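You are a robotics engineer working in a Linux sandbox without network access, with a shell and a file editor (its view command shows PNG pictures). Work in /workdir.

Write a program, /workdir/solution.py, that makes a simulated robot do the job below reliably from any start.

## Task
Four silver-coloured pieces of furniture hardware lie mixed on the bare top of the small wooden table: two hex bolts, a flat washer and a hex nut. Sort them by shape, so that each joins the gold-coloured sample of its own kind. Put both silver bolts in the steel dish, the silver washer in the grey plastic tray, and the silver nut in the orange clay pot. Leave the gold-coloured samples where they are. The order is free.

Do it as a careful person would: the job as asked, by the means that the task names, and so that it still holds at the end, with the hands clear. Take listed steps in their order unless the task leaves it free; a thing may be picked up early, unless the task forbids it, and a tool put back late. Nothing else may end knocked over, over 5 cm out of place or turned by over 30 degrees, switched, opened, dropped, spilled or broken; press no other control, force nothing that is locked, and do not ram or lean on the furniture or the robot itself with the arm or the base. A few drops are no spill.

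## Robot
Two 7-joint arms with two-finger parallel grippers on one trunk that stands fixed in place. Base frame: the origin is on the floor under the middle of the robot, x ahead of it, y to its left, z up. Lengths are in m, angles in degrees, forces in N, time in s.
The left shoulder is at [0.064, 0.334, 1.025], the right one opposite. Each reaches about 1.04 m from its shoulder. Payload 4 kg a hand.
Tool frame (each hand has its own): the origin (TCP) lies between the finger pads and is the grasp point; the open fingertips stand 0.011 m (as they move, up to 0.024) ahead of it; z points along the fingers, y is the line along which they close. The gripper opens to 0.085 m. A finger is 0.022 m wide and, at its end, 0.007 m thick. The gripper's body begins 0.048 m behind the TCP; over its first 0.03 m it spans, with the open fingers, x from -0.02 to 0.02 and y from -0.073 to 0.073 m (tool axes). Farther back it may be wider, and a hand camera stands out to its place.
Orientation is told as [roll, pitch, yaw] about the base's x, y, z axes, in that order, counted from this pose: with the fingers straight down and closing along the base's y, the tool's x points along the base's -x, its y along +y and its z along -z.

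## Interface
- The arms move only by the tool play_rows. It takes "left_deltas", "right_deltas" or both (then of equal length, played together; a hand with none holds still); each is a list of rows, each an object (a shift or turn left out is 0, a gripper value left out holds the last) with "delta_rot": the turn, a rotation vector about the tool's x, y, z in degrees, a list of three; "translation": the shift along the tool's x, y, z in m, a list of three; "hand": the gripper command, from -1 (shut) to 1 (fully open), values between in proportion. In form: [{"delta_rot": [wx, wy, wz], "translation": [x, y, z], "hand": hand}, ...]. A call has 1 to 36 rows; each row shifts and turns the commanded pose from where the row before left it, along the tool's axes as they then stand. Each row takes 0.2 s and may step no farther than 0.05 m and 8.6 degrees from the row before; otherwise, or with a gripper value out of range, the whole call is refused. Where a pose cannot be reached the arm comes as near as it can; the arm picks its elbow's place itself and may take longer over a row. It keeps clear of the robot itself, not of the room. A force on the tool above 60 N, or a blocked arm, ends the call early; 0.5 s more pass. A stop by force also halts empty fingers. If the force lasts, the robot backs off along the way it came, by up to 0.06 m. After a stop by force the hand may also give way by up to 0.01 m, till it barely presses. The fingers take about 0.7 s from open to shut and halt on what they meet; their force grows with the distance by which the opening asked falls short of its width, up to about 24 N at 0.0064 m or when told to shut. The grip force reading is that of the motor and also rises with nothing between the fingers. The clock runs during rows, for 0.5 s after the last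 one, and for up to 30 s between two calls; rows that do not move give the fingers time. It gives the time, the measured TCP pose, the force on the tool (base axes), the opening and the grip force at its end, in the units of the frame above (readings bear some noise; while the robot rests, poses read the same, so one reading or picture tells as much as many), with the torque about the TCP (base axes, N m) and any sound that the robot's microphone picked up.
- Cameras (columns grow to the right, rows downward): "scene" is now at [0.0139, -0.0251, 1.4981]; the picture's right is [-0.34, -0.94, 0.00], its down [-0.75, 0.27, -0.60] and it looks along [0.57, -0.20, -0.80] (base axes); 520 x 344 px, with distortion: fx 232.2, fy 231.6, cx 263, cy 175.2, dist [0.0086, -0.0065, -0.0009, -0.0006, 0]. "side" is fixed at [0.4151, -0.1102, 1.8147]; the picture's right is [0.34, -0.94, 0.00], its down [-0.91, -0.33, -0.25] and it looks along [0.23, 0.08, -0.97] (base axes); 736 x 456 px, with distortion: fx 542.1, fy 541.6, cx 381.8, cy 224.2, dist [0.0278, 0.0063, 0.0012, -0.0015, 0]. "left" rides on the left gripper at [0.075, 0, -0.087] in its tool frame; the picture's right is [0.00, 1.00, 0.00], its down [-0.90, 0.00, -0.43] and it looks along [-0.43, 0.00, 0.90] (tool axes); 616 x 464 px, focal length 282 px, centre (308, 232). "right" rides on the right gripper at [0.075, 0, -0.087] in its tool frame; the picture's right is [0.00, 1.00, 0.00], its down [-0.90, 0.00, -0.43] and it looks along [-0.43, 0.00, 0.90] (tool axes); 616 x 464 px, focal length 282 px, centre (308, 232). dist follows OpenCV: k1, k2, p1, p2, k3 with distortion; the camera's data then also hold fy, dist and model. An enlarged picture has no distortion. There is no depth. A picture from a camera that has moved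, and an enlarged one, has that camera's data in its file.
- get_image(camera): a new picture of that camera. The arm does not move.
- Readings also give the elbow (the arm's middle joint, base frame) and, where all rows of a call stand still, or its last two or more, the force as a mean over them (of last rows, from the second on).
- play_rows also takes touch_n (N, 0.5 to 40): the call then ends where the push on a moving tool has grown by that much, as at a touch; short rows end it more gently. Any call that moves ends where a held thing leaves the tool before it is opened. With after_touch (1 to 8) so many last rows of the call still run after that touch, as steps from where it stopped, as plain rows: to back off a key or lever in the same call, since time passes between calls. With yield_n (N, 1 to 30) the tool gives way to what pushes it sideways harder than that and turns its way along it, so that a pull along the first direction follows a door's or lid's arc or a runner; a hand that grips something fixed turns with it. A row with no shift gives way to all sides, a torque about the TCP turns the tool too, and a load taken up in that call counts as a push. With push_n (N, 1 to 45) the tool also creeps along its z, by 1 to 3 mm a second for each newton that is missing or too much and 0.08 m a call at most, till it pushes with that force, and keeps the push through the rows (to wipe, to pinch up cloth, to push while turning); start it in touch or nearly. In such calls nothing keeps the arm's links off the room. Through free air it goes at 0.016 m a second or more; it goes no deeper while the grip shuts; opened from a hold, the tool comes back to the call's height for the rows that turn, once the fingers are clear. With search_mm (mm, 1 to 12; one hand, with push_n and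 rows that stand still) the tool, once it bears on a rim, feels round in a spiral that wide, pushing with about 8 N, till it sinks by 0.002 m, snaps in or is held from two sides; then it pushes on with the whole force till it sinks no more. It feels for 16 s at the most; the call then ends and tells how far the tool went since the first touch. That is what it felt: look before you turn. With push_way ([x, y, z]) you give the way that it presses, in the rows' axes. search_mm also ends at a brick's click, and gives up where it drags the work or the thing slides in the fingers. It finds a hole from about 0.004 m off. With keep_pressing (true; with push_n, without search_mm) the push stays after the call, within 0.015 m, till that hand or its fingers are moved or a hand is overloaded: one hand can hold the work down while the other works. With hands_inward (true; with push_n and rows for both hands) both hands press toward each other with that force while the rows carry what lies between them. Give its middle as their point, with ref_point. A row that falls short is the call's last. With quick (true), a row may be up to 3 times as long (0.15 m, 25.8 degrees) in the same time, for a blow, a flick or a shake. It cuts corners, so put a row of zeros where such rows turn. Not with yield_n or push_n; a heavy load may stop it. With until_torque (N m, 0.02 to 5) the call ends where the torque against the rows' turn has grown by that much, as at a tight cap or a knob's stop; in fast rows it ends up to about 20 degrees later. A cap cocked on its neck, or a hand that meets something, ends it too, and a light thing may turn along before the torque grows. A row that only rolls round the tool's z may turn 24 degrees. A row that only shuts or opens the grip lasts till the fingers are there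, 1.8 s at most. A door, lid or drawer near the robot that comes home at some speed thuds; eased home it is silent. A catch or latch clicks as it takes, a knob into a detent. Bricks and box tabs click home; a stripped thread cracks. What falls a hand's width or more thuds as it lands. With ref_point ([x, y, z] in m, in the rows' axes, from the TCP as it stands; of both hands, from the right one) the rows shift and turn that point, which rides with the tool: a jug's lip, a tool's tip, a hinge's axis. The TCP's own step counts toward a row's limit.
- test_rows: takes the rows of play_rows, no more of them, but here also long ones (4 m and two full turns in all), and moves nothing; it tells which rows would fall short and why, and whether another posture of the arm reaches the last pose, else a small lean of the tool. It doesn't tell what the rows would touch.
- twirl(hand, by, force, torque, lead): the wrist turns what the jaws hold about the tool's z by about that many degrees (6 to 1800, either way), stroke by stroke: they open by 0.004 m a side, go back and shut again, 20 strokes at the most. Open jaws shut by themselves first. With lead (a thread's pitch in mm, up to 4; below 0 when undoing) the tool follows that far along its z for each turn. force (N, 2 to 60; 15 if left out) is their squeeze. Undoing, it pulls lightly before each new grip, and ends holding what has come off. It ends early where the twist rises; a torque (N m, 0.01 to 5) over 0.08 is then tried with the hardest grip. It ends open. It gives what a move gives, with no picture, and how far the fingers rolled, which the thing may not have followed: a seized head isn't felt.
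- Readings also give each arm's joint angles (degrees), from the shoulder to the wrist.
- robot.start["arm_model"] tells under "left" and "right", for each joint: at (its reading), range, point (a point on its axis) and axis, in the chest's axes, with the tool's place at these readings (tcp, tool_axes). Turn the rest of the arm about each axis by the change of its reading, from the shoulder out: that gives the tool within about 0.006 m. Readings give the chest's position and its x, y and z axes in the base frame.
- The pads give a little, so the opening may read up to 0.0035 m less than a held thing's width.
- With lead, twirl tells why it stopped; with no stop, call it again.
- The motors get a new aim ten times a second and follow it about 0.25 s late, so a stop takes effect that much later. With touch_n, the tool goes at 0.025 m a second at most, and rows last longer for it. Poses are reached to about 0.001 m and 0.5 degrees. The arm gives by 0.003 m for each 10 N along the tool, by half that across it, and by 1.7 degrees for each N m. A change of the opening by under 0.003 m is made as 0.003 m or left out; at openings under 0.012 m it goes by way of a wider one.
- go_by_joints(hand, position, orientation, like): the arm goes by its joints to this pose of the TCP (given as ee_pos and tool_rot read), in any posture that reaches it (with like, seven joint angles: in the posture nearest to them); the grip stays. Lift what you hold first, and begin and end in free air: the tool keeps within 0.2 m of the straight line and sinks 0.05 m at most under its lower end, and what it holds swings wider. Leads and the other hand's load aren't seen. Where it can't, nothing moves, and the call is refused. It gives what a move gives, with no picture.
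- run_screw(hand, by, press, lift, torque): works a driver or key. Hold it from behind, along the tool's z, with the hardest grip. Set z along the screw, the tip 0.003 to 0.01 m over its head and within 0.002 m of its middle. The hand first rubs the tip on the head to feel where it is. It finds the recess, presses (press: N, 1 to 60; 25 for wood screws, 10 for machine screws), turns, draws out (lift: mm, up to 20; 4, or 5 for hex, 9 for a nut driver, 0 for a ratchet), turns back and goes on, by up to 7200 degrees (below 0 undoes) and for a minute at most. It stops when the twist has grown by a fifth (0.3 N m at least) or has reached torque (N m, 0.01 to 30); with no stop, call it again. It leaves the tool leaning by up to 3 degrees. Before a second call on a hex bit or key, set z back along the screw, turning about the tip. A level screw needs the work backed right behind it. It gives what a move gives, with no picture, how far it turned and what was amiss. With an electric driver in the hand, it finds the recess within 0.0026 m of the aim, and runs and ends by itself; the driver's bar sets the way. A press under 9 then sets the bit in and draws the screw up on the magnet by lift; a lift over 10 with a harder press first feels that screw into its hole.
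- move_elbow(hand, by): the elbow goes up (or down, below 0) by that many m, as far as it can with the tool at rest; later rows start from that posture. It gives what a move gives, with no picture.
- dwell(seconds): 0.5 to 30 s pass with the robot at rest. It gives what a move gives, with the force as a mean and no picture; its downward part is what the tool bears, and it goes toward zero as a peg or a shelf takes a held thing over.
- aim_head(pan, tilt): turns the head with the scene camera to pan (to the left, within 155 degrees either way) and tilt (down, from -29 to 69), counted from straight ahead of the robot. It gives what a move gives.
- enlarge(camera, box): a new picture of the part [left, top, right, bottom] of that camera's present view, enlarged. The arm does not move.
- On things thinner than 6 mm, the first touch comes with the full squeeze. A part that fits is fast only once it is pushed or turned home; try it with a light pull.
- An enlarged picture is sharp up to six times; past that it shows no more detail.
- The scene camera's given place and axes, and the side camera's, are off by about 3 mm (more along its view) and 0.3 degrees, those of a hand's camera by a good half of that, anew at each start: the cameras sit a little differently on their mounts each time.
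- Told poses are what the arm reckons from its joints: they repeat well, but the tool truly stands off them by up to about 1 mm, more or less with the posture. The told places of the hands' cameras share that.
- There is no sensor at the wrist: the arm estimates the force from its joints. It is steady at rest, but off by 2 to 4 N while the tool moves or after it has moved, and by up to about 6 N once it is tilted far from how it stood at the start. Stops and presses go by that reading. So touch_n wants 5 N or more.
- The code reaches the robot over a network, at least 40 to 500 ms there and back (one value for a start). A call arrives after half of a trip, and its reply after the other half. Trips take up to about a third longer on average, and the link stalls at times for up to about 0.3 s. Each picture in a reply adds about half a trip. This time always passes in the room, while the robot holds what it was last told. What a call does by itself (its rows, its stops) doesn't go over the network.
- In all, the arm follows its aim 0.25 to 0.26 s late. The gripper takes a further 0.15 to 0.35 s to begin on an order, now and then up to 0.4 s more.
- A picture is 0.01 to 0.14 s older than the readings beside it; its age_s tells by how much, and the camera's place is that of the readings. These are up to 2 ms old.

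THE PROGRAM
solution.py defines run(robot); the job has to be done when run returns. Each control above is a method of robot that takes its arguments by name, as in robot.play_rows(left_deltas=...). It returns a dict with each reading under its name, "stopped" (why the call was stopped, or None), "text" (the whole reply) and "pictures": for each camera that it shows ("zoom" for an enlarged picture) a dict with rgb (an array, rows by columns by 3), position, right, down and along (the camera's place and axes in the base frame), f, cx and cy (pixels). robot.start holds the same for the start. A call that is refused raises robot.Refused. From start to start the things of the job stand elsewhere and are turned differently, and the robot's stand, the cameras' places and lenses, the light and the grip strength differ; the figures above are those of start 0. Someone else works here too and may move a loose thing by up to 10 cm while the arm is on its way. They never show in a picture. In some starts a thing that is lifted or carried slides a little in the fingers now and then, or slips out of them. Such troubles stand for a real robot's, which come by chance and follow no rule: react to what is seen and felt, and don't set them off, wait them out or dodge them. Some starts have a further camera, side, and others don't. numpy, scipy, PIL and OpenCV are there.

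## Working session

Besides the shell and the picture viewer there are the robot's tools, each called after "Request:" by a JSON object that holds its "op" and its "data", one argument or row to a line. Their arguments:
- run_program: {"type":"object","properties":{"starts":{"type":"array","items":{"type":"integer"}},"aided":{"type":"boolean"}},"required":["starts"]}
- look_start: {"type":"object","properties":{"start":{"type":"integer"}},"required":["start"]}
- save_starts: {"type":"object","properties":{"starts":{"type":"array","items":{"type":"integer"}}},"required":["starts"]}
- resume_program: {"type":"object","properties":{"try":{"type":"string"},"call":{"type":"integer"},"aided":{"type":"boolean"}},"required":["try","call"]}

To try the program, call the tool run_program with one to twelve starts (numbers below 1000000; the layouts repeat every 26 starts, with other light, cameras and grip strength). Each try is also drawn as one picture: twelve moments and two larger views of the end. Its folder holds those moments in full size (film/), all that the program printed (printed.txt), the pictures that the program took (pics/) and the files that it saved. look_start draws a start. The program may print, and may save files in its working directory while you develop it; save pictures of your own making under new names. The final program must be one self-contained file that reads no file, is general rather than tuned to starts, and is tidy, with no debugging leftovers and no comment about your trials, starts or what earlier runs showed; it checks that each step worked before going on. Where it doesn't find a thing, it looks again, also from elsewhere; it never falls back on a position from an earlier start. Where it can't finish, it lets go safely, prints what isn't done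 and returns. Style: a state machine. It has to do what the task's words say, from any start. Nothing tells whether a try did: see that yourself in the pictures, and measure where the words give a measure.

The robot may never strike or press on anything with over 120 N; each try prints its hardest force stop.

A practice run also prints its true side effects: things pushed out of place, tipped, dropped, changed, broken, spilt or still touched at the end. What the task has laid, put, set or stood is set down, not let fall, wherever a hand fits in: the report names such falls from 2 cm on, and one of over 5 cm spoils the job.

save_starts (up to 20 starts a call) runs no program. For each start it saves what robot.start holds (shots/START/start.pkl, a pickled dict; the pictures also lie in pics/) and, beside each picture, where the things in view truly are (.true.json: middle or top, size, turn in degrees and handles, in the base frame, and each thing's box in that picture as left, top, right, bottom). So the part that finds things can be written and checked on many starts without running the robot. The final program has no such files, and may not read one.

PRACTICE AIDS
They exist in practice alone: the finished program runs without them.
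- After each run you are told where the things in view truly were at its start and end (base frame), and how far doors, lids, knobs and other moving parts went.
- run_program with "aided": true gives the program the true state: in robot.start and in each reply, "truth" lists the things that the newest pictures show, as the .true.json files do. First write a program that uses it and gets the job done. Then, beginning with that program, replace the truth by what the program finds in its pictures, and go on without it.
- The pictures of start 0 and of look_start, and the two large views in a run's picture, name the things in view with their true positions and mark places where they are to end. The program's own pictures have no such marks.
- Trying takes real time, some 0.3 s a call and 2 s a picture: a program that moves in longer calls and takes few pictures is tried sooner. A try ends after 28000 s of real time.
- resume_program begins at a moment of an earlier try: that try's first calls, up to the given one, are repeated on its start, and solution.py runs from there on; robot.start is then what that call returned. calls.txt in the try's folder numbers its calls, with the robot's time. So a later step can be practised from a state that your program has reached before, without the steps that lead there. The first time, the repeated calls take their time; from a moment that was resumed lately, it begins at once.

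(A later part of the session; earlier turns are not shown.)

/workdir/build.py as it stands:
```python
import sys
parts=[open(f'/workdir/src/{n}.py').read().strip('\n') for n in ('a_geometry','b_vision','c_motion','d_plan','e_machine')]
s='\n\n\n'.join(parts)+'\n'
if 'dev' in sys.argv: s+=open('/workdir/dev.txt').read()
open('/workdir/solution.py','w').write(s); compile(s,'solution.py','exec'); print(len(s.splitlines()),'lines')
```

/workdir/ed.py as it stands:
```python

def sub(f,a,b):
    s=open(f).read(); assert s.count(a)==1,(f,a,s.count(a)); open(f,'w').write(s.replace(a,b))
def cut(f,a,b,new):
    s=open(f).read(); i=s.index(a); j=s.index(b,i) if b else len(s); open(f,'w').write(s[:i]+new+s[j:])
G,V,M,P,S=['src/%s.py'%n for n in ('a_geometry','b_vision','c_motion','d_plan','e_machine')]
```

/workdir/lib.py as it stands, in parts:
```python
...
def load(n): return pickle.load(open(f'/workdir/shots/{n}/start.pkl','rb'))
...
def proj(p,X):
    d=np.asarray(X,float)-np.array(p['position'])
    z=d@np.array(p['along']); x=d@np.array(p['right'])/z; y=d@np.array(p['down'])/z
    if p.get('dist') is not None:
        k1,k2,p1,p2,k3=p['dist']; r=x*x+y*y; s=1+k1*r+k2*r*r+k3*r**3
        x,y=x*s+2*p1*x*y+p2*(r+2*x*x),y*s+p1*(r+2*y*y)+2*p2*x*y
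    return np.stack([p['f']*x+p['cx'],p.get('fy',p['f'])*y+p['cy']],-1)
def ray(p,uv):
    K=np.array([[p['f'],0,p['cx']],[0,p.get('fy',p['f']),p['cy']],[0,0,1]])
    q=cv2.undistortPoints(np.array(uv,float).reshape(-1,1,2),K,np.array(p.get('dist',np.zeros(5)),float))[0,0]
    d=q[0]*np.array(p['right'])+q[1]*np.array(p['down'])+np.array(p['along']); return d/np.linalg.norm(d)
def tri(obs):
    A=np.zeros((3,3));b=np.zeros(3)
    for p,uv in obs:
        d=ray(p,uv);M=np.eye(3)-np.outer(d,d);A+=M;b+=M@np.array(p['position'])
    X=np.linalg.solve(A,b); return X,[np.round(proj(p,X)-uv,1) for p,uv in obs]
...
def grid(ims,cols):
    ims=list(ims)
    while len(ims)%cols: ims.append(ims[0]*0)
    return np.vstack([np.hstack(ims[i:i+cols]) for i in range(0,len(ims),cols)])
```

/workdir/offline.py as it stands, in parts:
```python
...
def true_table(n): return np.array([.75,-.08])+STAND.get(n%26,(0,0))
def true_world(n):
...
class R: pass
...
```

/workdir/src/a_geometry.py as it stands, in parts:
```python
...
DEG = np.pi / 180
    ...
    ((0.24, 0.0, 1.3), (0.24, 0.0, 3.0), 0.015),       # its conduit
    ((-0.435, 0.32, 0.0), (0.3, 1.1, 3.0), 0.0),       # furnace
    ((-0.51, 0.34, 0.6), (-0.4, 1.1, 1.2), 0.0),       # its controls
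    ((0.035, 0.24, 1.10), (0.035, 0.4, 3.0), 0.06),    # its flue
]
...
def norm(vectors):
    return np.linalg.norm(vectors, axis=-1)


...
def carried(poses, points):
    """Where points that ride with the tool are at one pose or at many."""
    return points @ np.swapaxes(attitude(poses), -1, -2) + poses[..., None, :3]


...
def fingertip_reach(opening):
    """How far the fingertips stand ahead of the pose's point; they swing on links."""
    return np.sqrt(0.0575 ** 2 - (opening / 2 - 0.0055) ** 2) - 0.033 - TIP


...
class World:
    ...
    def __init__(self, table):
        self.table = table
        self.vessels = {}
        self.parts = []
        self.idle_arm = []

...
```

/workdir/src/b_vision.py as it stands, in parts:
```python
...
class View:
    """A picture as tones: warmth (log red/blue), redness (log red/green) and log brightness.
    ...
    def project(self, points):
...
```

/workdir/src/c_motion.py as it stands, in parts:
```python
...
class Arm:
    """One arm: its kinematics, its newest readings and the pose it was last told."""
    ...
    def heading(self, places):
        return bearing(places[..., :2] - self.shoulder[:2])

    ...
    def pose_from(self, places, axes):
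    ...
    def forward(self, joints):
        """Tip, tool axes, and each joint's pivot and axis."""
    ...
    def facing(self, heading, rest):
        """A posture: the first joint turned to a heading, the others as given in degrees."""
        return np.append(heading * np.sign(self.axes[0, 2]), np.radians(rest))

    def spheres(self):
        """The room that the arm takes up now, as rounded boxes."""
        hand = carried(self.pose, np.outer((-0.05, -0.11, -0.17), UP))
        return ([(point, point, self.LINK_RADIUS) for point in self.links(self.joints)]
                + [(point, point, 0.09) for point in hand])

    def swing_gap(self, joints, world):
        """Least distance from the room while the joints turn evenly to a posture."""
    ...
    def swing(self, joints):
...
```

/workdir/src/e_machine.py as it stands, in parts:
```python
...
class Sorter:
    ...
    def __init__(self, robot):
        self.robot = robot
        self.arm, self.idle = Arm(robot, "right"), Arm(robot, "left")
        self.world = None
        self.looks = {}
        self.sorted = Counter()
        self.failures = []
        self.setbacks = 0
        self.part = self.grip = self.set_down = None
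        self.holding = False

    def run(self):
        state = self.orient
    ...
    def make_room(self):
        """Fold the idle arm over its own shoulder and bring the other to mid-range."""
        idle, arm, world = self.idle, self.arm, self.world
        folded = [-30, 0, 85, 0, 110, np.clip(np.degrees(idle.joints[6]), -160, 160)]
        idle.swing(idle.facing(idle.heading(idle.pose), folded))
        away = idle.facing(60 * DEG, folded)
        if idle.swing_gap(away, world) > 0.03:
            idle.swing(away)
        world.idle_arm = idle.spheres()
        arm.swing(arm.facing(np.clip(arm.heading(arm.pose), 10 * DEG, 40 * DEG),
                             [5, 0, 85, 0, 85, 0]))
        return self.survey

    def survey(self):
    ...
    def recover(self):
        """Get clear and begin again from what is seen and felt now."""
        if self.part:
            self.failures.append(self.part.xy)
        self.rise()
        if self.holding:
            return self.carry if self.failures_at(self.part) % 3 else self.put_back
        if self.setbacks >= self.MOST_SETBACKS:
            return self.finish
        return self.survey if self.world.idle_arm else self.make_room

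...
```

```bash
cd /workdir
cat > t1.py <<'EOF'
from lib import *
from offline import true_table
ims=[]
for n,c in ((13,'scene'),(28,'scene'),(4,'scene'),(11,'scene')):
    p=load(n)['pictures'][c]; T=np.append(true_table(n),0); k=2.2
    im=cv2.resize(np.clip(p['rgb']*1.25,0,255).astype(np.uint8),None,fx=k,fy=k,interpolation=cv2.INTER_CUBIC)
    for a,b,col in (((-.435,.32,.6),(-.435,.32,1.6),(255,0,0)),((-.435,.32,1.2),(.25,.32,1.2),(255,0,0)),((-.435,.32,1.2),(-.435,.8,1.2),(255,0,0)),((-.30,.35,1.2),(-.30,.35,1.7),(0,255,0))):
        q=proj(p,np.linspace(a,b,12)+T)*k
        for u in q: cv2.circle(im,tuple(np.int32(np.clip(u,-1e4,1e4))),2,col,-1)
    ims.append(im[:600,:760])
cv2.imwrite('v/a.png',grid(ims,2)[...,::-1])
EOF
python3 t1.py
```

```text
(no output)
```

View /workdir/v/a.png

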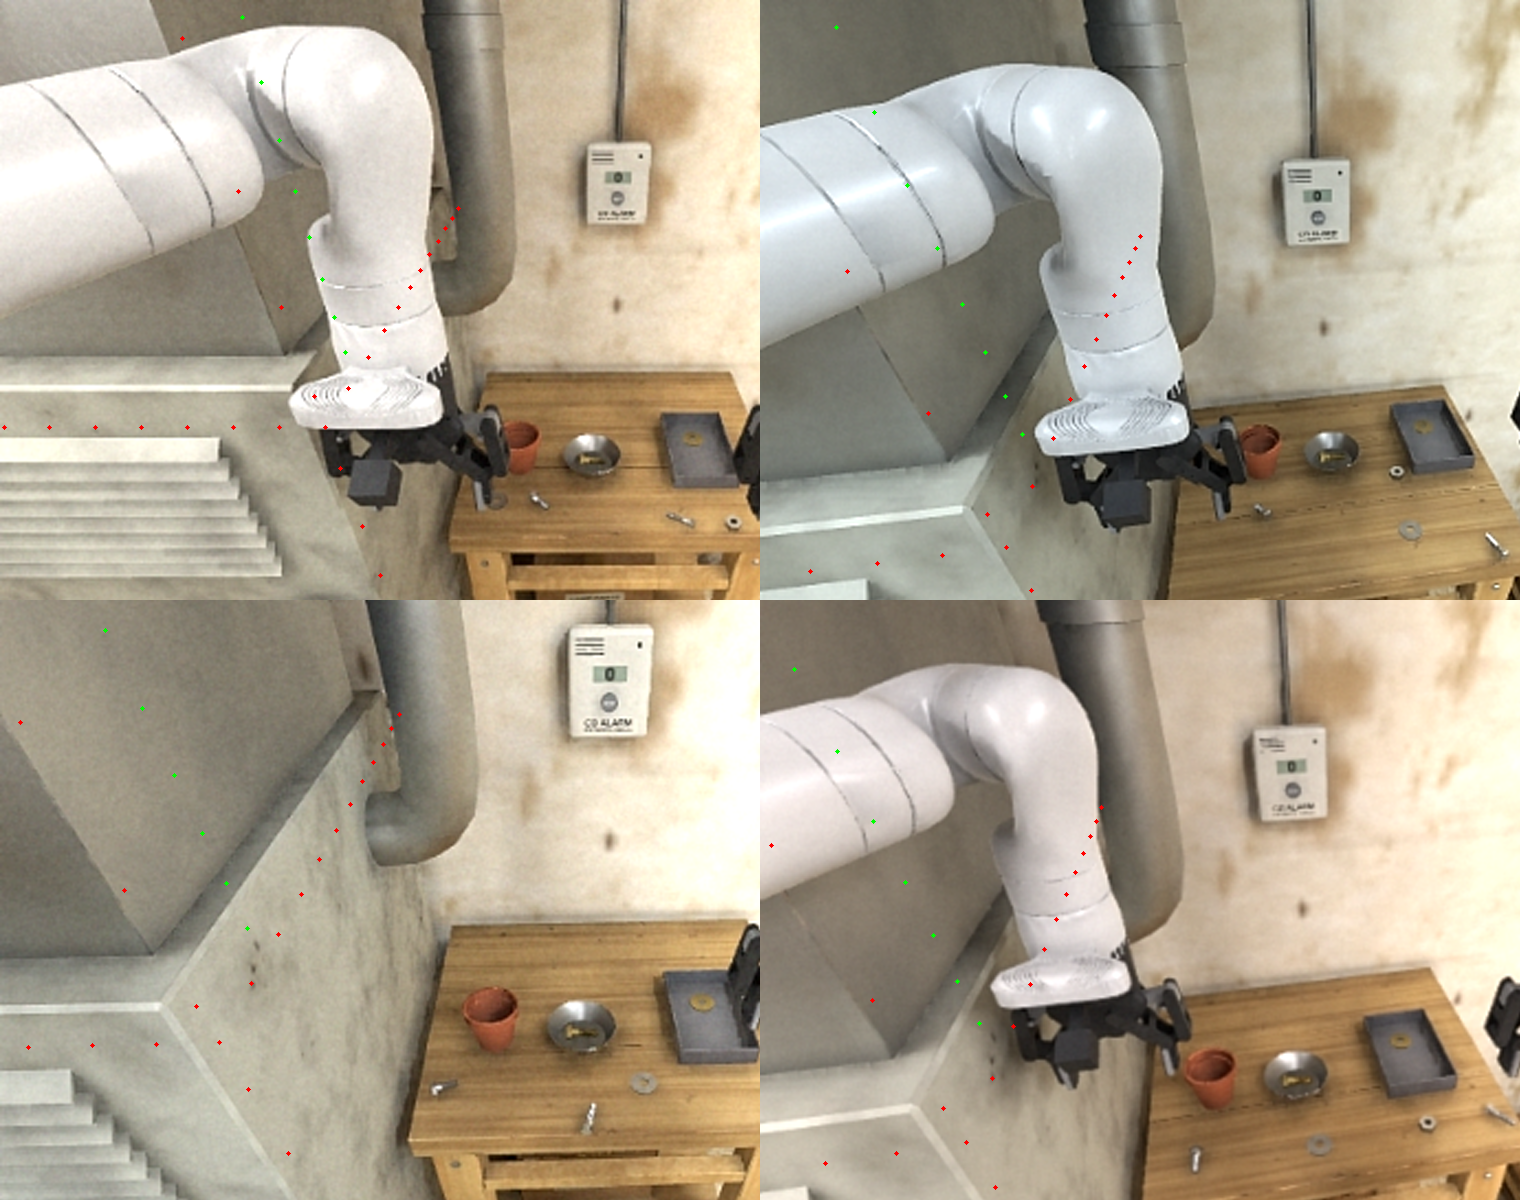

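```bash
cd /workdir && cat > t1.py <<'EOF'
from lib import *
from offline import true_table
def cam(n,c='scene'):
    p=dict(load(n)['pictures'][c]); p['position']=np.array(p['position'])-np.append(true_table(n),0); return p
k=2.2
for name,obs in (('top',{13:(298,387),28:(205,509),4:(164,407),11:(153,508)}),('plenum',{13:(285,354),28:(190,460),4:(153,354),11:(132,457)})):
    print(name,tri([(cam(n),np.array(uv)/k) for n,uv in obs.items()]))
p=cam(4)
for y in (.32,.35,.38,.40):
    for nm,uv in (('flue root',(372,230)),('top corner',(164,407)),('back top',(380,92))):
        d=ray(p,np.array(uv)/k); print(y,nm,np.round(p['position']+d*(y-p['position'][1])/d[1],3))
ims=[]
for n,c in ((4,'left'),(3,'left'),(7,'left'),(12,'left')):
    ims.append(np.clip(load(n)['pictures'][c]['rgb']*1.3,0,255).astype(np.uint8))
cv2.imwrite('v/a.png',grid(ims,2)[...,::-1])
EOF
python3 t1.py
```

```text
top (array([-0.46263372,  0.31360037,  1.26712034]), [array([-0.2, -0. ]), array([-1. ,  2.3]), array([ 0.2, -2.4]), array([1.2, 0. ])])
plenum (array([-0.41562307,  0.34218269,  1.26960179]), [array([1.2, 0.2]), array([-2.3,  2.1]), array([-0.4, -2. ]), array([ 0.9, -0.3])])
0.32 flue root [-0.01  0.32  1.14]
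0.32 top corner [-0.458  0.32   1.258]
0.32 back top [0.167 0.32  1.256]
0.35 flue root [0.077 0.35  1.094]
0.35 top corner [-0.426  0.35   1.227]
0.35 back top [0.277 0.35  1.225]
0.38 flue root [0.165 0.38  1.049]
0.38 top corner [-0.393  0.38   1.196]
0.38 back top [0.387 0.38  1.193]
0.4 flue root [0.224 0.4   1.018]
0.4 top corner [-0.371  0.4    1.175]
0.4 back top [0.46  0.4   1.172]
```

View /workdir/v/a.png

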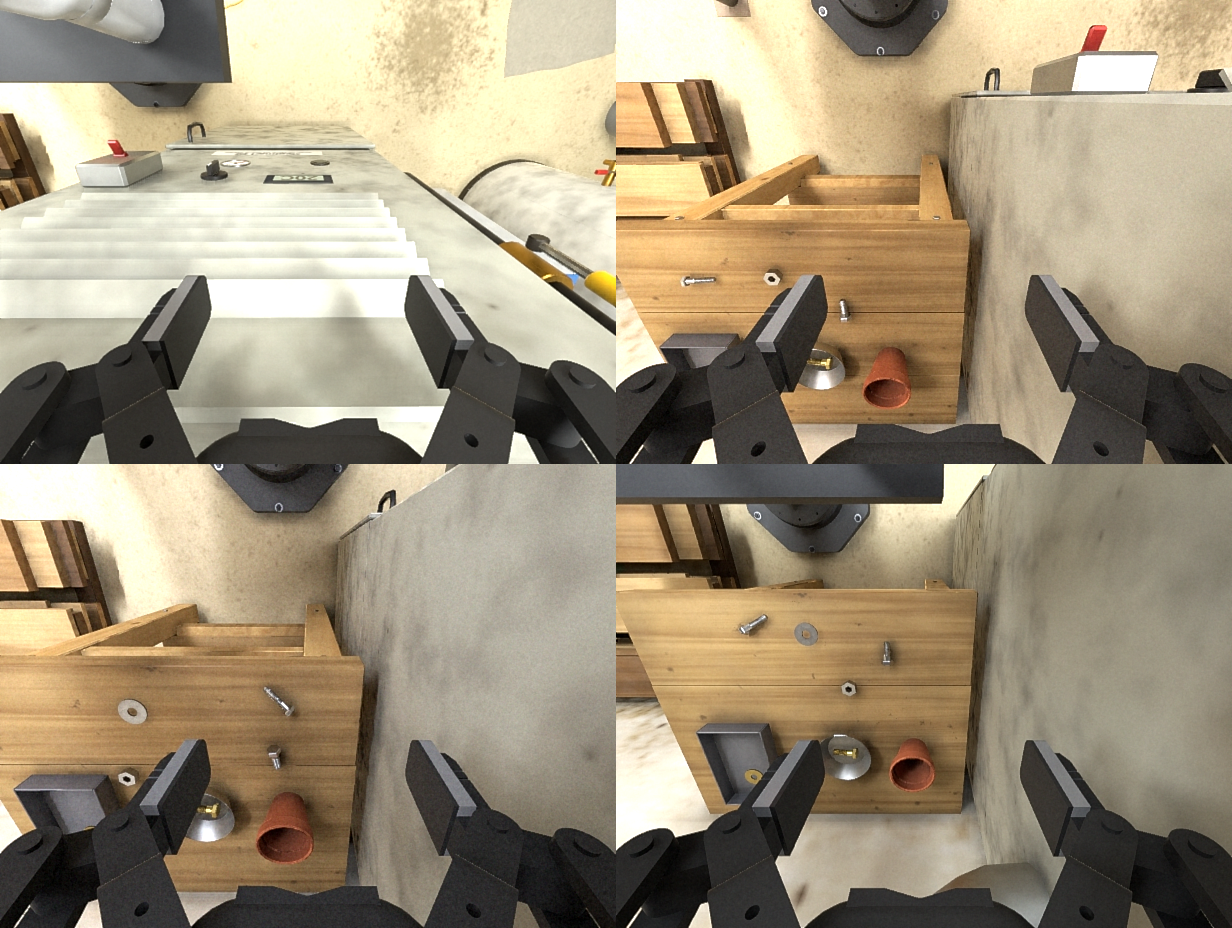

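```bash
cd /workdir && cat > t1.py <<'EOF'
from lib import *
from offline import true_table
def cam(n,c='scene'):
    p=dict(load(n)['pictures'][c]); p['position']=np.array(p['position'])-np.append(true_table(n),0); return p
k=2.2
def vertical(obs):
    A=[];b=[]
    for p,uv in obs:
        d=ray(p,uv); nrm=np.array([-d[1],d[0]])/np.hypot(*d[:2]); A.append(nrm); b.append(nrm@p['position'][:2])
    x=np.linalg.lstsq(np.array(A),np.array(b),rcond=None)[0]; return x,np.round(np.array(A)@x-b,3)
top=[(cam(n),np.array(uv)/k) for n,uv in {13:(298,387),28:(205,509),4:(164,407),11:(153,508)}.items()]
x,r=vertical(top+[(cam(3,'left'),(600,98)),(cam(7,'left'),(453,2)),(cam(4,'left'),(5,197))]); print(x,r)
for p,uv in top:
    d=ray(p,uv); print(np.round(p['position']+d*np.linalg.norm(x-p['position'][:2])/np.hypot(*d[:2]),3))
for n,uv in ((3,(338,97)),(7,(340,76)),(12,(342,51))):
    p=cam(n,'left'); d=ray(p,uv); print('floor',np.round(p['position']-d*p['position'][2]/d[2],3))
for n,uv in {13:(285,354),28:(190,460),4:(153,354),11:(132,457)}.items():
    p=cam(n); d=ray(p,np.array(uv)/k); print('plenum',np.round(p['position']+d*(1.25-p['position'][2])/d[2],3))
for n in (2,7,11,33,6): s=load(n); print(n,np.array(s['left_elbow'])-np.append(true_table(n),0),np.array(s['left_ee_pos'])-np.append(true_table(n),0))
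EOF
python3 t1.py
```

```text
[-0.44384356  0.3282095 ] [ 0.002  0.003 -0.004 -0.001  0.004  0.005  0.008]
[-0.443  0.326  1.253]
[-0.442  0.326  1.251]
[-0.446  0.331  1.247]
[-0.444  0.329  1.25 ]
floor [-0.441  0.341  0.   ]
floor [-0.447  0.34   0.   ]
floor [-0.455  0.343  0.   ]
plenum [-0.383  0.366  1.25 ]
plenum [-0.387  0.358  1.25 ]
plenum [-0.396  0.361  1.25 ]
plenum [-0.392  0.361  1.25 ]
2 [-0.551   0.4219  1.42  ] [-0.3016  0.2316  1.1259]
7 [-0.5341  0.4309  1.415 ] [-0.2999  0.2239  1.0688]
11 [-0.556   0.433   1.4231] [-0.3047  0.245   1.1332]
33 [-0.5668  0.427   1.426 ] [-0.3063  0.2524  1.0924]
6 [-0.5828  0.428   1.4319] [-0.3231  0.2512  1.1225]
```

```bash
cd /workdir && export OMP_NUM_THREADS=1 && python3 - <<'EOF'
from ed import *
cut(G,"    ((-0.435, 0.32, 0.0)","    ((0.035, 0.24, 1.10)",'''    ((-0.45, 0.325, 0.0), (0.3, 1.1, 1.255), 0.0),     # furnace
    ((-0.395, 0.357, 1.25), (0.3, 1.1, 3.0), 0.0),     # its duct
    ((-0.52, 0.35, 0.6), (-0.4, 1.1, 1.05), 0.0),      # its controls
''')
cut(S,"        idle, arm, world = self.idle, self.arm, self.world","        world.idle_arm = idle.spheres()",'''        idle, arm, world = self.idle, self.arm, self.world
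        roll = np.clip(np.degrees(idle.joints[6]), -160, 160)
        world.other_arm = arm.spheres()
        folds = [idle.facing(idle.heading(idle.pose) + by * DEG, [-30, swivel, 85, 0, 110, roll])
                 for by in (0, -15, 15, -30) for swivel in (0, -20, 20)]
        idle.swing(max(folds, key=lambda fold: min(idle.swing_gap(fold, world), 0.04)))
        aside = [idle.facing(heading * DEG, [-20, 0, 70, 0, 110, roll]) for heading in (70, 45)]
        aside = [posture for posture in aside if idle.swing_gap(posture, world) > 0.04]
        if aside:
            idle.swing(aside[0])
''')
s=open(S).read().replace("world.idle_arm = idle","world.other_arm = idle").replace("self.survey if self.world.idle_arm else","self.survey if self.ready else").replace("        self.holding = False\n\n    def run","        self.ready = self.holding = False\n\n    def run").replace("""[5, 0, 85, 0, 85, 0]))
""","""[5, 0, 85, 0, 85, 0]))
        self.ready = True
"""); open(S,'w').write(s)
s=open(G).read().replace('idle_arm','other_arm'); open(G,'w').write(s)
EOF
cat > dbg.py <<'EOF'
from offline import *
for n in range(40):
    r=R(); r.start=load(n); idle=Arm(r,'left'); arm=Arm(r,'right'); w=true_world(n)
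    roll=np.clip(np.degrees(idle.joints[6]), -160, 160)
    w.other_arm=arm.spheres()
    O=[(by,sw) for by in (0,-15,15,-30) for sw in (0,-20,20)]
    F=[idle.facing(idle.heading(idle.pose)+by*DEG,[-30,sw,85,0,110,roll]) for by,sw in O]
    gs=[min(idle.swing_gap(j,w),.04) for j in F]; i=int(np.argmax(gs)); g0=idle.swing_gap(idle.joints,w); idle.joints=F[i]
    j=idle.facing(70*DEG,[-20,0,70,0,110,roll]); g2=idle.swing_gap(j,w)
    if g2>.04: idle.joints=j
    t,a,_,_=idle.forward(idle.joints); idle.pose=idle.pose_from(t,a)
    w.other_arm=idle.spheres()
    j=arm.facing(np.clip(arm.heading(arm.pose),10*DEG,40*DEG),[5,0,85,0,85,0])
    print(n,O[i],np.round([g0,gs[i],g2,arm.swing_gap(j,w)],3),t.round(2),end=' ' if n%2<1 else '\n')
EOF
python3 dbg.py; python3 build.py dev; wc -l src/*
```

```text
0 (0, -20) [0.098 0.04  0.053 0.203] [0.13 0.53 1.31] 1 (0, -20) [0.091 0.04  0.053 0.207] [0.13 0.53 1.31]
2 (-30, -20) [-0.007  0.018  0.056  0.203] [0.13 0.53 1.31] 3 (-15, -20) [0.025 0.034 0.072 0.205] [0.13 0.53 1.31]
4 (0, 20) [0.024 0.038 0.059 0.203] [0.13 0.53 1.31] 5 (-30, 0) [0.009 0.034 0.059 0.203] [0.13 0.53 1.31]
6 (-30, -20) [-0.003  0.016  0.055  0.202] [0.13 0.53 1.31] 7 (-30, -20) [-0.013  0.013  0.056  0.201] [0.13 0.53 1.31]
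8 (-30, -20) [0.011 0.027 0.055 0.2  ] [0.13 0.53 1.31] 9 (0, -20) [0.054 0.04  0.053 0.203] [0.13 0.53 1.31]
10 (-15, -20) [0.039 0.04  0.054 0.198] [0.13 0.53 1.31] 11 (-30, -20) [-0.011  0.01   0.055  0.202] [0.13 0.53 1.31]
12 (0, 0) [0.04  0.04  0.038 0.147] [0.19 0.38 1.25] 13 (0, 0) [0.054 0.04  0.072 0.186] [0.13 0.53 1.31]
14 (-30, -20) [0.029 0.037 0.056 0.2  ] [0.13 0.53 1.31] 15 (-15, -20) [0.028 0.04  0.053 0.199] [0.13 0.53 1.31]
16 (0, 0) [0.11  0.04  0.    0.194] [0.18 0.26 1.25] 17 (-30, 0) [0.012 0.035 0.059 0.203] [0.13 0.53 1.31]
18 (0, -20) [0.101 0.04  0.053 0.207] [0.13 0.53 1.31] 19 (0, 0) [0.059 0.04  0.    0.157] [0.19 0.29 1.25]
20 (-30, -20) [-0.006  0.018  0.055  0.196] [0.13 0.53 1.31] 21 (0, 0) [0.101 0.04  0.    0.159] [0.19 0.31 1.25]
22 (0, -20) [0.061 0.04  0.053 0.2  ] [0.13 0.53 1.31] 23 (0, -20) [0.063 0.04  0.053 0.181] [0.13 0.53 1.31]
24 (0, 0) [0.101 0.04  0.058 0.202] [0.13 0.53 1.31] 25 (-30, 0) [0.018 0.039 0.059 0.186] [0.13 0.53 1.31]
26 (0, -20) [0.032 0.04  0.052 0.203] [0.13 0.53 1.31] 27 (0, -20) [0.037 0.04  0.052 0.203] [0.13 0.53 1.31]
28 (-15, -20) [0.035 0.036 0.054 0.173] [0.13 0.53 1.31] 29 (-30, -20) [0.024 0.033 0.072 0.205] [0.13 0.53 1.31]
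30 (-30, -20) [0.    0.012 0.056 0.202] [0.13 0.53 1.31] 31 (0, -20) [0.062 0.04  0.053 0.204] [0.13 0.53 1.31]
32 (-30, -20) [-0.007  0.015  0.055  0.204] [0.13 0.53 1.31] 33 (-30, -20) [-0.01   0.009  0.056  0.204] [0.13 0.53 1.31]
34 (0, -20) [0.069 0.04  0.053 0.208] [0.13 0.53 1.31] 35 (0, 0) [0.102 0.04  0.058 0.201] [0.13 0.53 1.31]
36 (-30, -20) [0.015 0.023 0.056 0.175] [0.13 0.53 1.31] 37 (-30, -20) [0.029 0.034 0.056 0.2  ] [0.13 0.53 1.31]
38 (0, 0) [0.036 0.04  0.038 0.148] [0.18 0.38 1.25] 39 (0, 0) [0.058 0.04  0.072 0.197] [0.13 0.53 1.31]
1471 lines
  289 src/a_geometry.py
  317 src/b_vision.py
  270 src/c_motion.py
  177 src/d_plan.py
  362 src/e_machine.py
 1415 total
```

Request:
{"op": "run_program", "data": {
  "starts": [0]
}}

```text
start 0: the program ran to its end; ended at 1065 s after 492 calls; force stops 0; side effects: none; picture: runs/006_start0/film.png
truly, at the start (base frame, m): hex bolt middle [0.61, -0.102, 0.81], turned -129.0 degrees; steel parts dish middle [0.747, -0.03, 0.816], turned -90.0 degrees; hex bolt middle [0.605, -0.347, 0.808], turned 51.0 degrees; flat washer middle [0.562, -0.003, 0.801], turned 48.0 degrees; mini paint tray middle [0.777, -0.24, 0.817], turned -90.0 degrees; hex nut middle [0.634, -0.235, 0.806], turned 110.0 degrees; clay pot middle [0.747, 0.11, 0.839], turned -90.0 degrees; furnace service switch middle [0.262, 0.315, 0.865], turned to 25.0 degrees (shut -25.0, open 25.0)
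truly, at the end (base frame, m): hex bolt middle [0.768, -0.033, 0.813], turned 76.0 degrees; steel parts dish middle [0.747, -0.03, 0.816], turned -90.0 degrees; hex bolt middle [0.728, -0.024, 0.812], turned 89.0 degrees; flat washer middle [0.766, -0.245, 0.804], turned -107.0 degrees; mini paint tray middle [0.777, -0.24, 0.817], turned -90.0 degrees; hex nut middle [0.749, 0.107, 0.824], turned 151.0 degrees; clay pot middle [0.747, 0.11, 0.839], turned -90.0 degrees; gas alarm test key middle [0.962, -0.08, 1.23], slid to -0.0 (shut 0.0, open 0.004); hex bolt middle [0.747, -0.03, 0.814], turned -90.0 degrees; flat washer middle [0.817, -0.24, 0.804], turned -90.0 degrees; hex nut middle [0.747, 0.111, 0.811], turned -90.0 degrees
truly, parts that move: furnace service switch turns from -25 (shut) to 25 (open) degrees: 25 at the start, 25 to 25 on the way, 25 at the end; gas alarm test key slides from 0 (shut) to 4 (open) mm: -0 at the start, -0 to -0 on the way, -0 at the end
A nut is in the pot.
A bolt is in the dish.
A bolt is in the dish.
lower: the washer has slipped
recover: stopped in row 3 (right hand): the held thing left the tool; the commanded pose is now the measured one
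inspect: the bolt is not where it was
inspect: the bolt is not where it was
inspect: the bolt is not where it was
inspect: the bolt is not where it was
inspect: the bolt is not where it was
inspect: the bolt is not where it was
inspect: the bolt is not where it was
inspect: the bolt is not where it was
inspect: the bolt is not where it was
inspect: the bolt is not where it was
survey: the hand ended off its aim
inspect: the bolt is not where it was
inspect: the bolt is not where it was
inspect: the bolt is not where it was
inspect: the bolt is not where it was
inspect: the bolt is not where it was
inspect: the bolt is not where it was
inspect: the bolt is not where it was
survey: the hand ended off its aim
inspect: the bolt is not where it was
inspect: the bolt is not where it was
inspect: the bolt is not where it was
Not done: 1 washer not seen in the tray.
```

```bash
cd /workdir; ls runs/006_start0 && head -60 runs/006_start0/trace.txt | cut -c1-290
```

```text
calls.txt
film
film.png
log.pkl
pics
printed.txt
solution.py
trace.txt
orient t0 cpu0.2 p0 tip [ 0.4045 -0.2188  1.1181] tilt 0 op 0.0851 
make_room t17 cpu0.3 p0 tip [ 0.4212 -0.2116  1.1121] tilt 5 op 0.0851 [-66. -20.   2.  70.   1. 110. 138.] [12.  5. -6. 85.  1. 85. -1.]
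survey t22 cpu0.5 p1 tip [ 0.6473 -0.1095  1.2161] tilt 20 op 0.0851 table [ 0.75  -0.075] pot(0.7498,0.1122,0) dish(0.7516,-0.0258,0) tray(0.7802,-0.2395,180) washer(0.5649,-0.0012,0) nut(0.6371,-0.2329,351) bolt(0.6129,-0.1006,55,L40) bolt(0.7013,-0.0500,292,L53)
study t28 cpu0.3 p3 tip [0.6986 0.0563 0.9494] tilt 27 op 0.0851 pot(0.7478,0.1124,0) nut(0.7478,0.1124,0)
inspect t33 cpu0.5 p5 tip [ 0.5864 -0.2413  0.89  ] tilt 15 op 0.0851 nut(0.6354,-0.2324,350) of 5
approach t40 cpu3.0 p5 tip [ 0.6367 -0.233   0.842 ] tilt 16 op 0.0400 angles [170.   6.  15.] skew 0 cost 0.7 sink 0.0000
take t45 cpu0.4 p7 tip [ 0.636  -0.2331  0.8077] tilt 16 op 0.0249 
carry t51 cpu0.2 p7 tip [0.7481 0.1128 0.893 ] tilt 36 op 0.0249 
lower t54 cpu0.1 p9 tip [0.7481 0.1128 0.8452] tilt 19 op 0.0249 
let_go t58 cpu0.1 p9 tip [0.7488 0.1125 0.9115] tilt 42 op 0.0304 
confirm t62 cpu0.3 p11 tip [0.6988 0.056  0.9501] tilt 27 op 0.0851 pot(0.7475,0.1127,0) nut(0.7475,0.1127,0) nut(0.7476,0.1111,0)
study t66 cpu0.4 p13 tip [ 0.7031 -0.0468  0.9387] tilt 15 op 0.0851 dish(0.7486,-0.0273,0) bolt(0.7487,-0.0278,89,L49)
inspect t72 cpu0.4 p15 tip [ 0.5544 -0.3436  0.894 ] tilt 15 op 0.0851 bolt(0.6068,-0.3446,231,L50) of 4
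approach t78 cpu1.6 p15 tip [ 0.6048 -0.3468  0.8387] tilt 5 op 0.0317 angles [231.   0.  -5.] skew 0 cost 0.2 sink 0.0000
take t83 cpu0.3 p17 tip [ 0.605  -0.3458  0.804 ] tilt 5 op 0.0079 
carry t88 cpu0.2 p17 tip [ 0.7283 -0.0268  0.8474] tilt 7 op 0.0079 
lower t91 cpu0.1 p19 tip [ 0.7279 -0.0267  0.8181] tilt 7 op 0.0079 
let_go t95 cpu0.1 p19 tip [ 0.7276 -0.0262  0.8647] tilt 7 op 0.0152 
confirm t100 cpu0.4 p21 tip [ 0.7036 -0.0484  0.9396] tilt 15 op 0.0851 dish(0.7489,-0.0271,0) bolt(0.7489,-0.0275,89,L49) bolt(0.7267,-0.0261,89,L53)
inspect t104 cpu0.5 p23 tip [ 0.565  -0.1216  0.8938] tilt 15 op 0.0851 bolt(0.6107,-0.0997,50,L40) of 3
approach t110 cpu1.5 p23 tip [ 0.6067 -0.1042  0.8384] tilt 5 op 0.0319 angles [230.   0.  -5.] skew 0 cost 0.1 sink 0.0000
take t115 cpu0.4 p25 tip [ 0.6068 -0.1042  0.8045] tilt 5 op 0.0092 
carry t121 cpu0.3 p25 tip [ 0.7741 -0.0312  0.845 ] tilt 11 op 0.0092 
lower t124 cpu0.1 p27 tip [ 0.7739 -0.0311  0.8173] tilt 10 op 0.0092 
let_go t128 cpu0.1 p27 tip [ 0.7739 -0.031   0.8618] tilt 11 op 0.0161 
confirm t135 cpu0.5 p29 tip [ 0.703  -0.0496  0.9386] tilt 15 op 0.0851 dish(0.7486,-0.0271,0) bolt(0.7487,-0.0275,89,L49) bolt(0.7264,-0.0261,89,L53) bolt(0.7709,-0.0406,65,L53)
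study t140 cpu0.4 p31 tip [ 0.7268 -0.2485  0.9395] tilt 15 op 0.0851 tray(0.7787,-0.2375,180) washer(0.8191,-0.2372,0)
inspect t145 cpu0.4 p33 tip [ 0.5212 -0.0309  0.8845] tilt 15 op 0.0851 washer(0.5626,-0.0003,0) of 2
approach t150 cpu1.1 p33 tip [ 0.5622 -0.0011  0.834 ] tilt 0 op 0.0563 angles [210.   0.   0.] skew 0 cost 0.0 sink 0.0000
   stop: stopped in row 9 (right hand): the force on the tool changed by as much as was asked; the  F [0.  0.9 2.5]
take t158 cpu0.4 p35 tip [ 0.5617 -0.0013  0.799 ] tilt 0 op 0.0400 
carry t164 cpu0.2 p35 tip [ 0.7571 -0.2403  0.8176] tilt 1 op 0.0400 
   stop: stopped in row 4 (right hand): the held thing left the tool; the commanded pose is now the F [1.3 0.9 2.2]
lower t167 cpu0.1 p36 tip [ 0.7573 -0.2394  0.8054] tilt 1 op 0.0000 
   stop: stopped in row 3 (right hand): the held thing left the tool; the commanded pose is now the F [0.6 0.5 1.6]
recover t168 cpu0.1 p36 tip [ 0.7578 -0.239   0.8217] tilt 1 op 0.0000 
recover t169 cpu0.1 p36 tip [ 0.7577 -0.2386  0.8365] tilt 1 op 0.0000 
survey t209 cpu2.6 p44 tip [0.8543 0.0766 0.8746] tilt 36 op 0.0851 table [ 0.75  -0.075] pot(0.7475,0.1127,0) dish(0.7486,-0.0271,0) tray(0.7787,-0.2375,180) bolt(0.7013,-0.0500,292,L53)
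inspect t214 cpu0.5 p46 tip [ 0.6543 -0.0712  0.894 ] tilt 15 op 0.0851 bolt(0.7013,-0.0500,292,L53) of 1
recover t214 cpu0.1 p46 tip [ 0.6543 -0.0712  0.894 ] tilt 15 op 0.0851 
survey t253 cpu2.5 p54 tip [0.8534 0.0764 0.8746] tilt 36 op 0.0851 table [ 0.75  -0.075] pot(0.7475,0.1127,0) dish(0.7486,-0.0271,0) tray(0.7787,-0.2375,180) bolt(0.7013,-0.0500,292,L53)
inspect t257 cpu0.4 p56 tip [ 0.6498 -0.0452  0.8937] tilt 15 op 0.0851 bolt(0.7013,-0.0500,292,L53) of 1
recover t257 cpu0.1 p56 tip [ 0.6498 -0.0452  0.8937] tilt 15 op 0.0851 
survey t296 cpu2.6 p64 tip [0.8537 0.077  0.8747] tilt 36 op 0.0851 table [ 0.75  -0.075] pot(0.7475,0.1127,0) dish(0.7486,-0.0271,0) tray(0.7787,-0.2375,180) bolt(0.7013,-0.0500,292,L53)
inspect t300 cpu0.4 p66 tip [ 0.675  -0.0861  0.8986] tilt 10 op 0.0851 bolt(0.7013,-0.0500,292,L53) of 1
recover t300 cpu0.1 p66 tip [ 0.675  -0.0861  0.8986] tilt 10 op 0.0851 
survey t339 cpu2.6 p74 tip [0.8537 0.0761 0.8757] tilt 36 op 0.0851 table [ 0.75  -0.075] pot(0.7475,0.1127,0) dish(0.7486,-0.0271,0) tray(0.7787,-0.2375,180) bolt(0.7013,-0.0500,292,L53)
inspect t343 cpu0.4 p76 tip [ 0.6594 -0.0851  0.8926] tilt 18 op 0.0851 bolt(0.7013,-0.0500,292,L53) of 1
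recover t343 cpu0.1 p76 tip [ 0.6594 -0.0851  0.8926] tilt 18 op 0.0851 
survey t382 cpu2.5 p84 tip [0.8535 0.0773 0.8757] tilt 36 op 0.0851 table [ 0.75  -0.075] pot(0.7475,0.1127,0) dish(0.7486,-0.0271,0) tray(0.7787,-0.2375,180) bolt(0.7013,-0.0500,292,L53)
inspect t387 cpu0.4 p86 tip [ 0.6948 -0.1016  0.8943] tilt 15 op 0.0851 bolt(0.7013,-0.0500,292,L53) of 1
recover t387 cpu0.1 p86 tip [ 0.6948 -0.1016  0.8943] tilt 15 op 0.0851 
survey t427 cpu2.6 p94 tip [0.854  0.077  0.8761] tilt 36 op 0.0851 table [ 0.75  -0.075] pot(0.7475,0.1127,0) dish(0.7486,-0.0271,0) tray(0.7787,-0.2375,180) bolt(0.7013,-0.0500,292,L53)
inspect t432 cpu0.4 p96 tip [ 0.6664 -0.0978  0.89  ] tilt 20 op 0.0851 bolt(0.7013,-0.0500,292,L53) of 1
recover t432 cpu0.1 p96 tip [ 0.6664 -0.0978  0.89  ] tilt 20 op 0.0851 
survey t473 cpu2.6 p104 tip [0.8538 0.0768 0.8771] tilt 36 op 0.0851 table [ 0.75  -0.075] pot(0.7475,0.1127,0) dish(0.7486,-0.0271,0) tray(0.7787,-0.2375,180) bolt(0.7013,-0.0500,292,L53)
inspect t478 cpu0.5 p106 tip [ 0.6538 -0.0718  0.894 ] tilt 15 op 0.0851 bolt(0.7013,-0.0500,292,L53) of 1
recover t478 cpu0.1 p106 tip [ 0.6538 -0.0718  0.894 ] tilt 15 op 0.0851 
survey t517 cpu2.7 p114 tip [0.8531 0.0764 0.8759] tilt 36 op 0.0851 table [ 0.75  -0.075] pot(0.7475,0.1127,0) dish(0.7486,-0.0271,0) tray(0.7787,-0.2375,180) bolt(0.7013,-0.0500,292,L53)
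inspect t522 cpu0.5 p116 tip [ 0.6541 -0.0726  0.8948] tilt 15 op 0.0851 bolt(0.7013,-0.0500,292,L53) of 1
```

View /workdir/runs/006_start0/film.png

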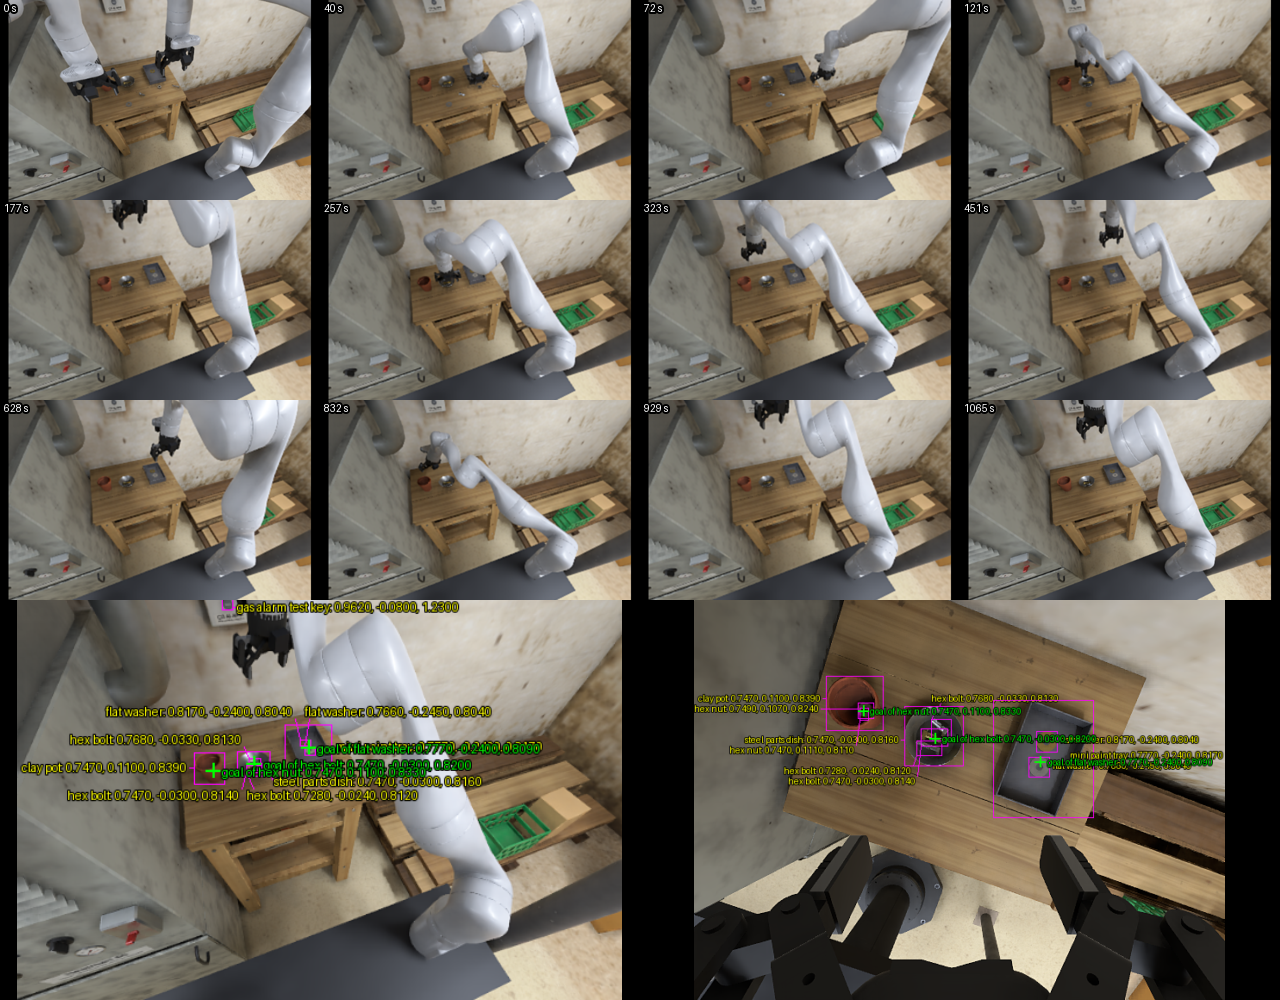

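```bash
cd /workdir && cat > show.py <<'EOF'
import sys,glob,pickle,cv2,numpy as np
from lib import grid
def log(run): return pickle.load(open(glob.glob(f'/workdir/runs/{int(run):03d}_*/log.pkl')[0],'rb'))
def pic(e): return {**e['picture'],'rgb':cv2.imdecode(e['picture']['rgb'],1)}
if __name__=='__main__':
    ims=[]
    for a in sys.argv[1:]:
        r,idx=a.split(':'); L=log(r)
        for i in map(int,idx.split(',')):
            im=cv2.resize(pic(L[i])['rgb'][...,::-1],(385,290),interpolation=cv2.INTER_AREA); cv2.putText(im,f"{r}:{i} {L[i]['state']}",(4,16),0,.55,(0,255,255),1); ims.append(im)
    cv2.imwrite('/workdir/v/a.png',grid(ims,min(4,len(ims))))
EOF
python3 show.py 6:0,2,8,10,28,30,34,35; grep -n -B2 -A1 "^survey t[0-9]* cpu[01]" runs/006_start0/trace.txt | cut -c1-110 | tail -12; sed -n 1,12p runs/006_start0/calls.txt | cut -c1-200
```

```text
3:survey t22 cpu0.5 p1 tip [ 0.6473 -0.1095  1.2161] tilt 20 op 0.0851 table [ 0.75  -0.075] pot(0.7498,0.1122
4-study t28 cpu0.3 p3 tip [0.6986 0.0563 0.9494] tilt 27 op 0.0851 pot(0.7478,0.1124,0) nut(0.7478,0.1124,0)
--
66-inspect t611 cpu0.5 p136 tip [ 0.653  -0.0728  0.8946] tilt 15 op 0.0851 bolt(0.7013,-0.0500,292,L53) of 1
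67-recover t611 cpu0.1 p136 tip [ 0.653  -0.0728  0.8946] tilt 15 op 0.0851 
68:survey t617 cpu0.1 p136 tip [ 0.6561 -0.115   1.2173] tilt 20 op 0.0851 table [ 0.75  -0.075] pot(0.7475,0.
69-recover t617 cpu0.1 p136 tip [ 0.6561 -0.115   1.2173] tilt 20 op 0.0851 
--
89-inspect t923 cpu0.5 p206 tip [ 0.653  -0.072   0.8941] tilt 15 op 0.0851 bolt(0.7013,-0.0500,292,L53) of 1
90-recover t923 cpu0.1 p206 tip [ 0.653  -0.072   0.8941] tilt 15 op 0.0851 
91:survey t930 cpu0.1 p206 tip [ 0.6555 -0.1145  1.2156] tilt 20 op 0.0851 table [ 0.75  -0.075] pot(0.7475,0.
92-recover t930 cpu0.1 p206 tip [ 0.6555 -0.1145  1.2156] tilt 20 op 0.0851 
1 3.1 s go_by_joints
2 8.7 s go_by_joints
3 16.9 s go_by_joints
4 17.9 s play_rows
5 21.9 s play_rows
6 22.1 s get_image
7 27.1 s play_rows
8 28.0 s play_rows
9 28.1 s get_image
10 28.6 s enlarge
11 33.3 s play_rows
12 33.5 s get_image
```

View /workdir/v/a.png

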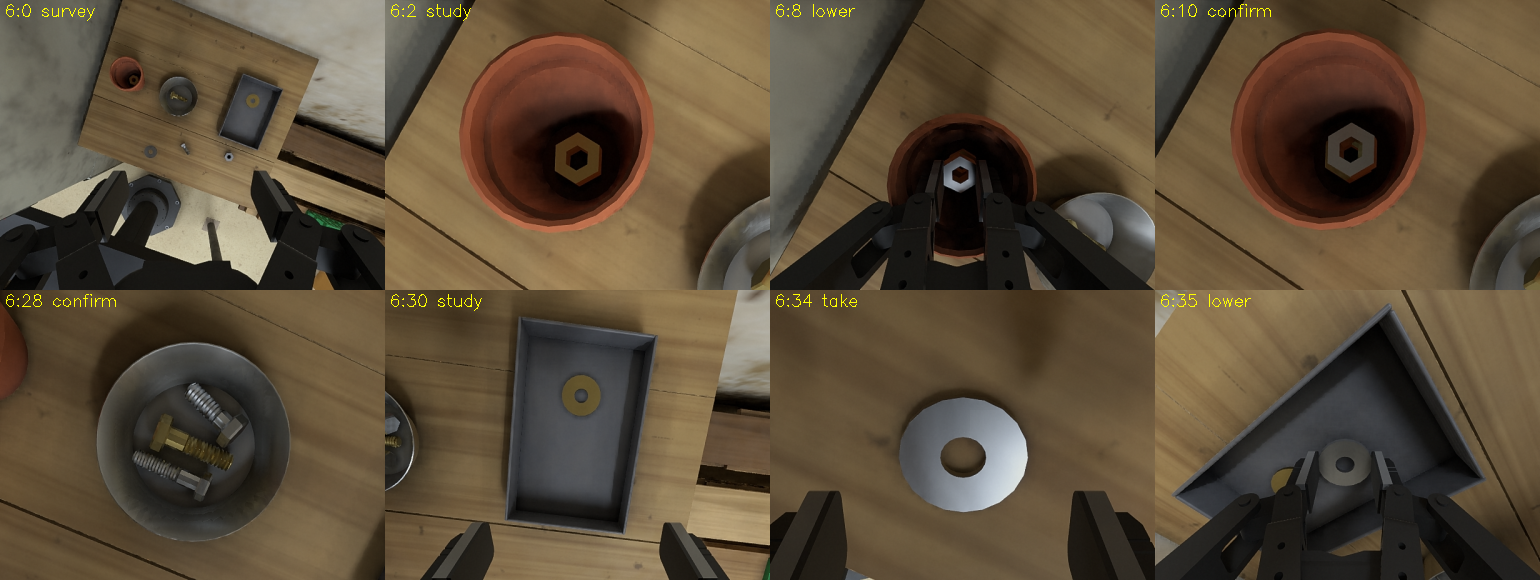

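```bash
cd /workdir && export OMP_NUM_THREADS=1 && cat > dbg.py <<'EOF'
from offline import *
ims=[]
for n in (0,3,12,19,23,6):
    r=R(); r.start=s=load(n); arm=Arm(r,'right'); p=s['pictures']['right']; v=View(p)
    k=5; im=cv2.resize((255*(p['rgb']/255)**.6).astype(np.uint8),None,fx=k,fy=k,interpolation=cv2.INTER_CUBIC)
    face,tip=arm.opening/2,fingertip_reach(arm.opening)
    for sg in (1,-1):
        for a,b in (((.011,face,tip),(-.011,face,tip)),((.011,face,tip),(.011,face+.0065,tip)),((-.011,face,tip),(-.011,face,tip-.035)),((.011,face,tip),(.011,face,tip-.035))):
            for u in v.project(carried(arm.pose,np.linspace(a,b,8)*[1,sg,1])): cv2.circle(im,tuple(np.int32((u+.5)*k)),1,(255,0,0),-1)
    ims.append(np.hstack([im[265*k:355*k,165*k:217*k],im[265*k:355*k,399*k:451*k]]))
cv2.imwrite('v/a.png',grid(ims,3)[...,::-1])
EOF
python3 dbg.py
```

```text
(no output)
```

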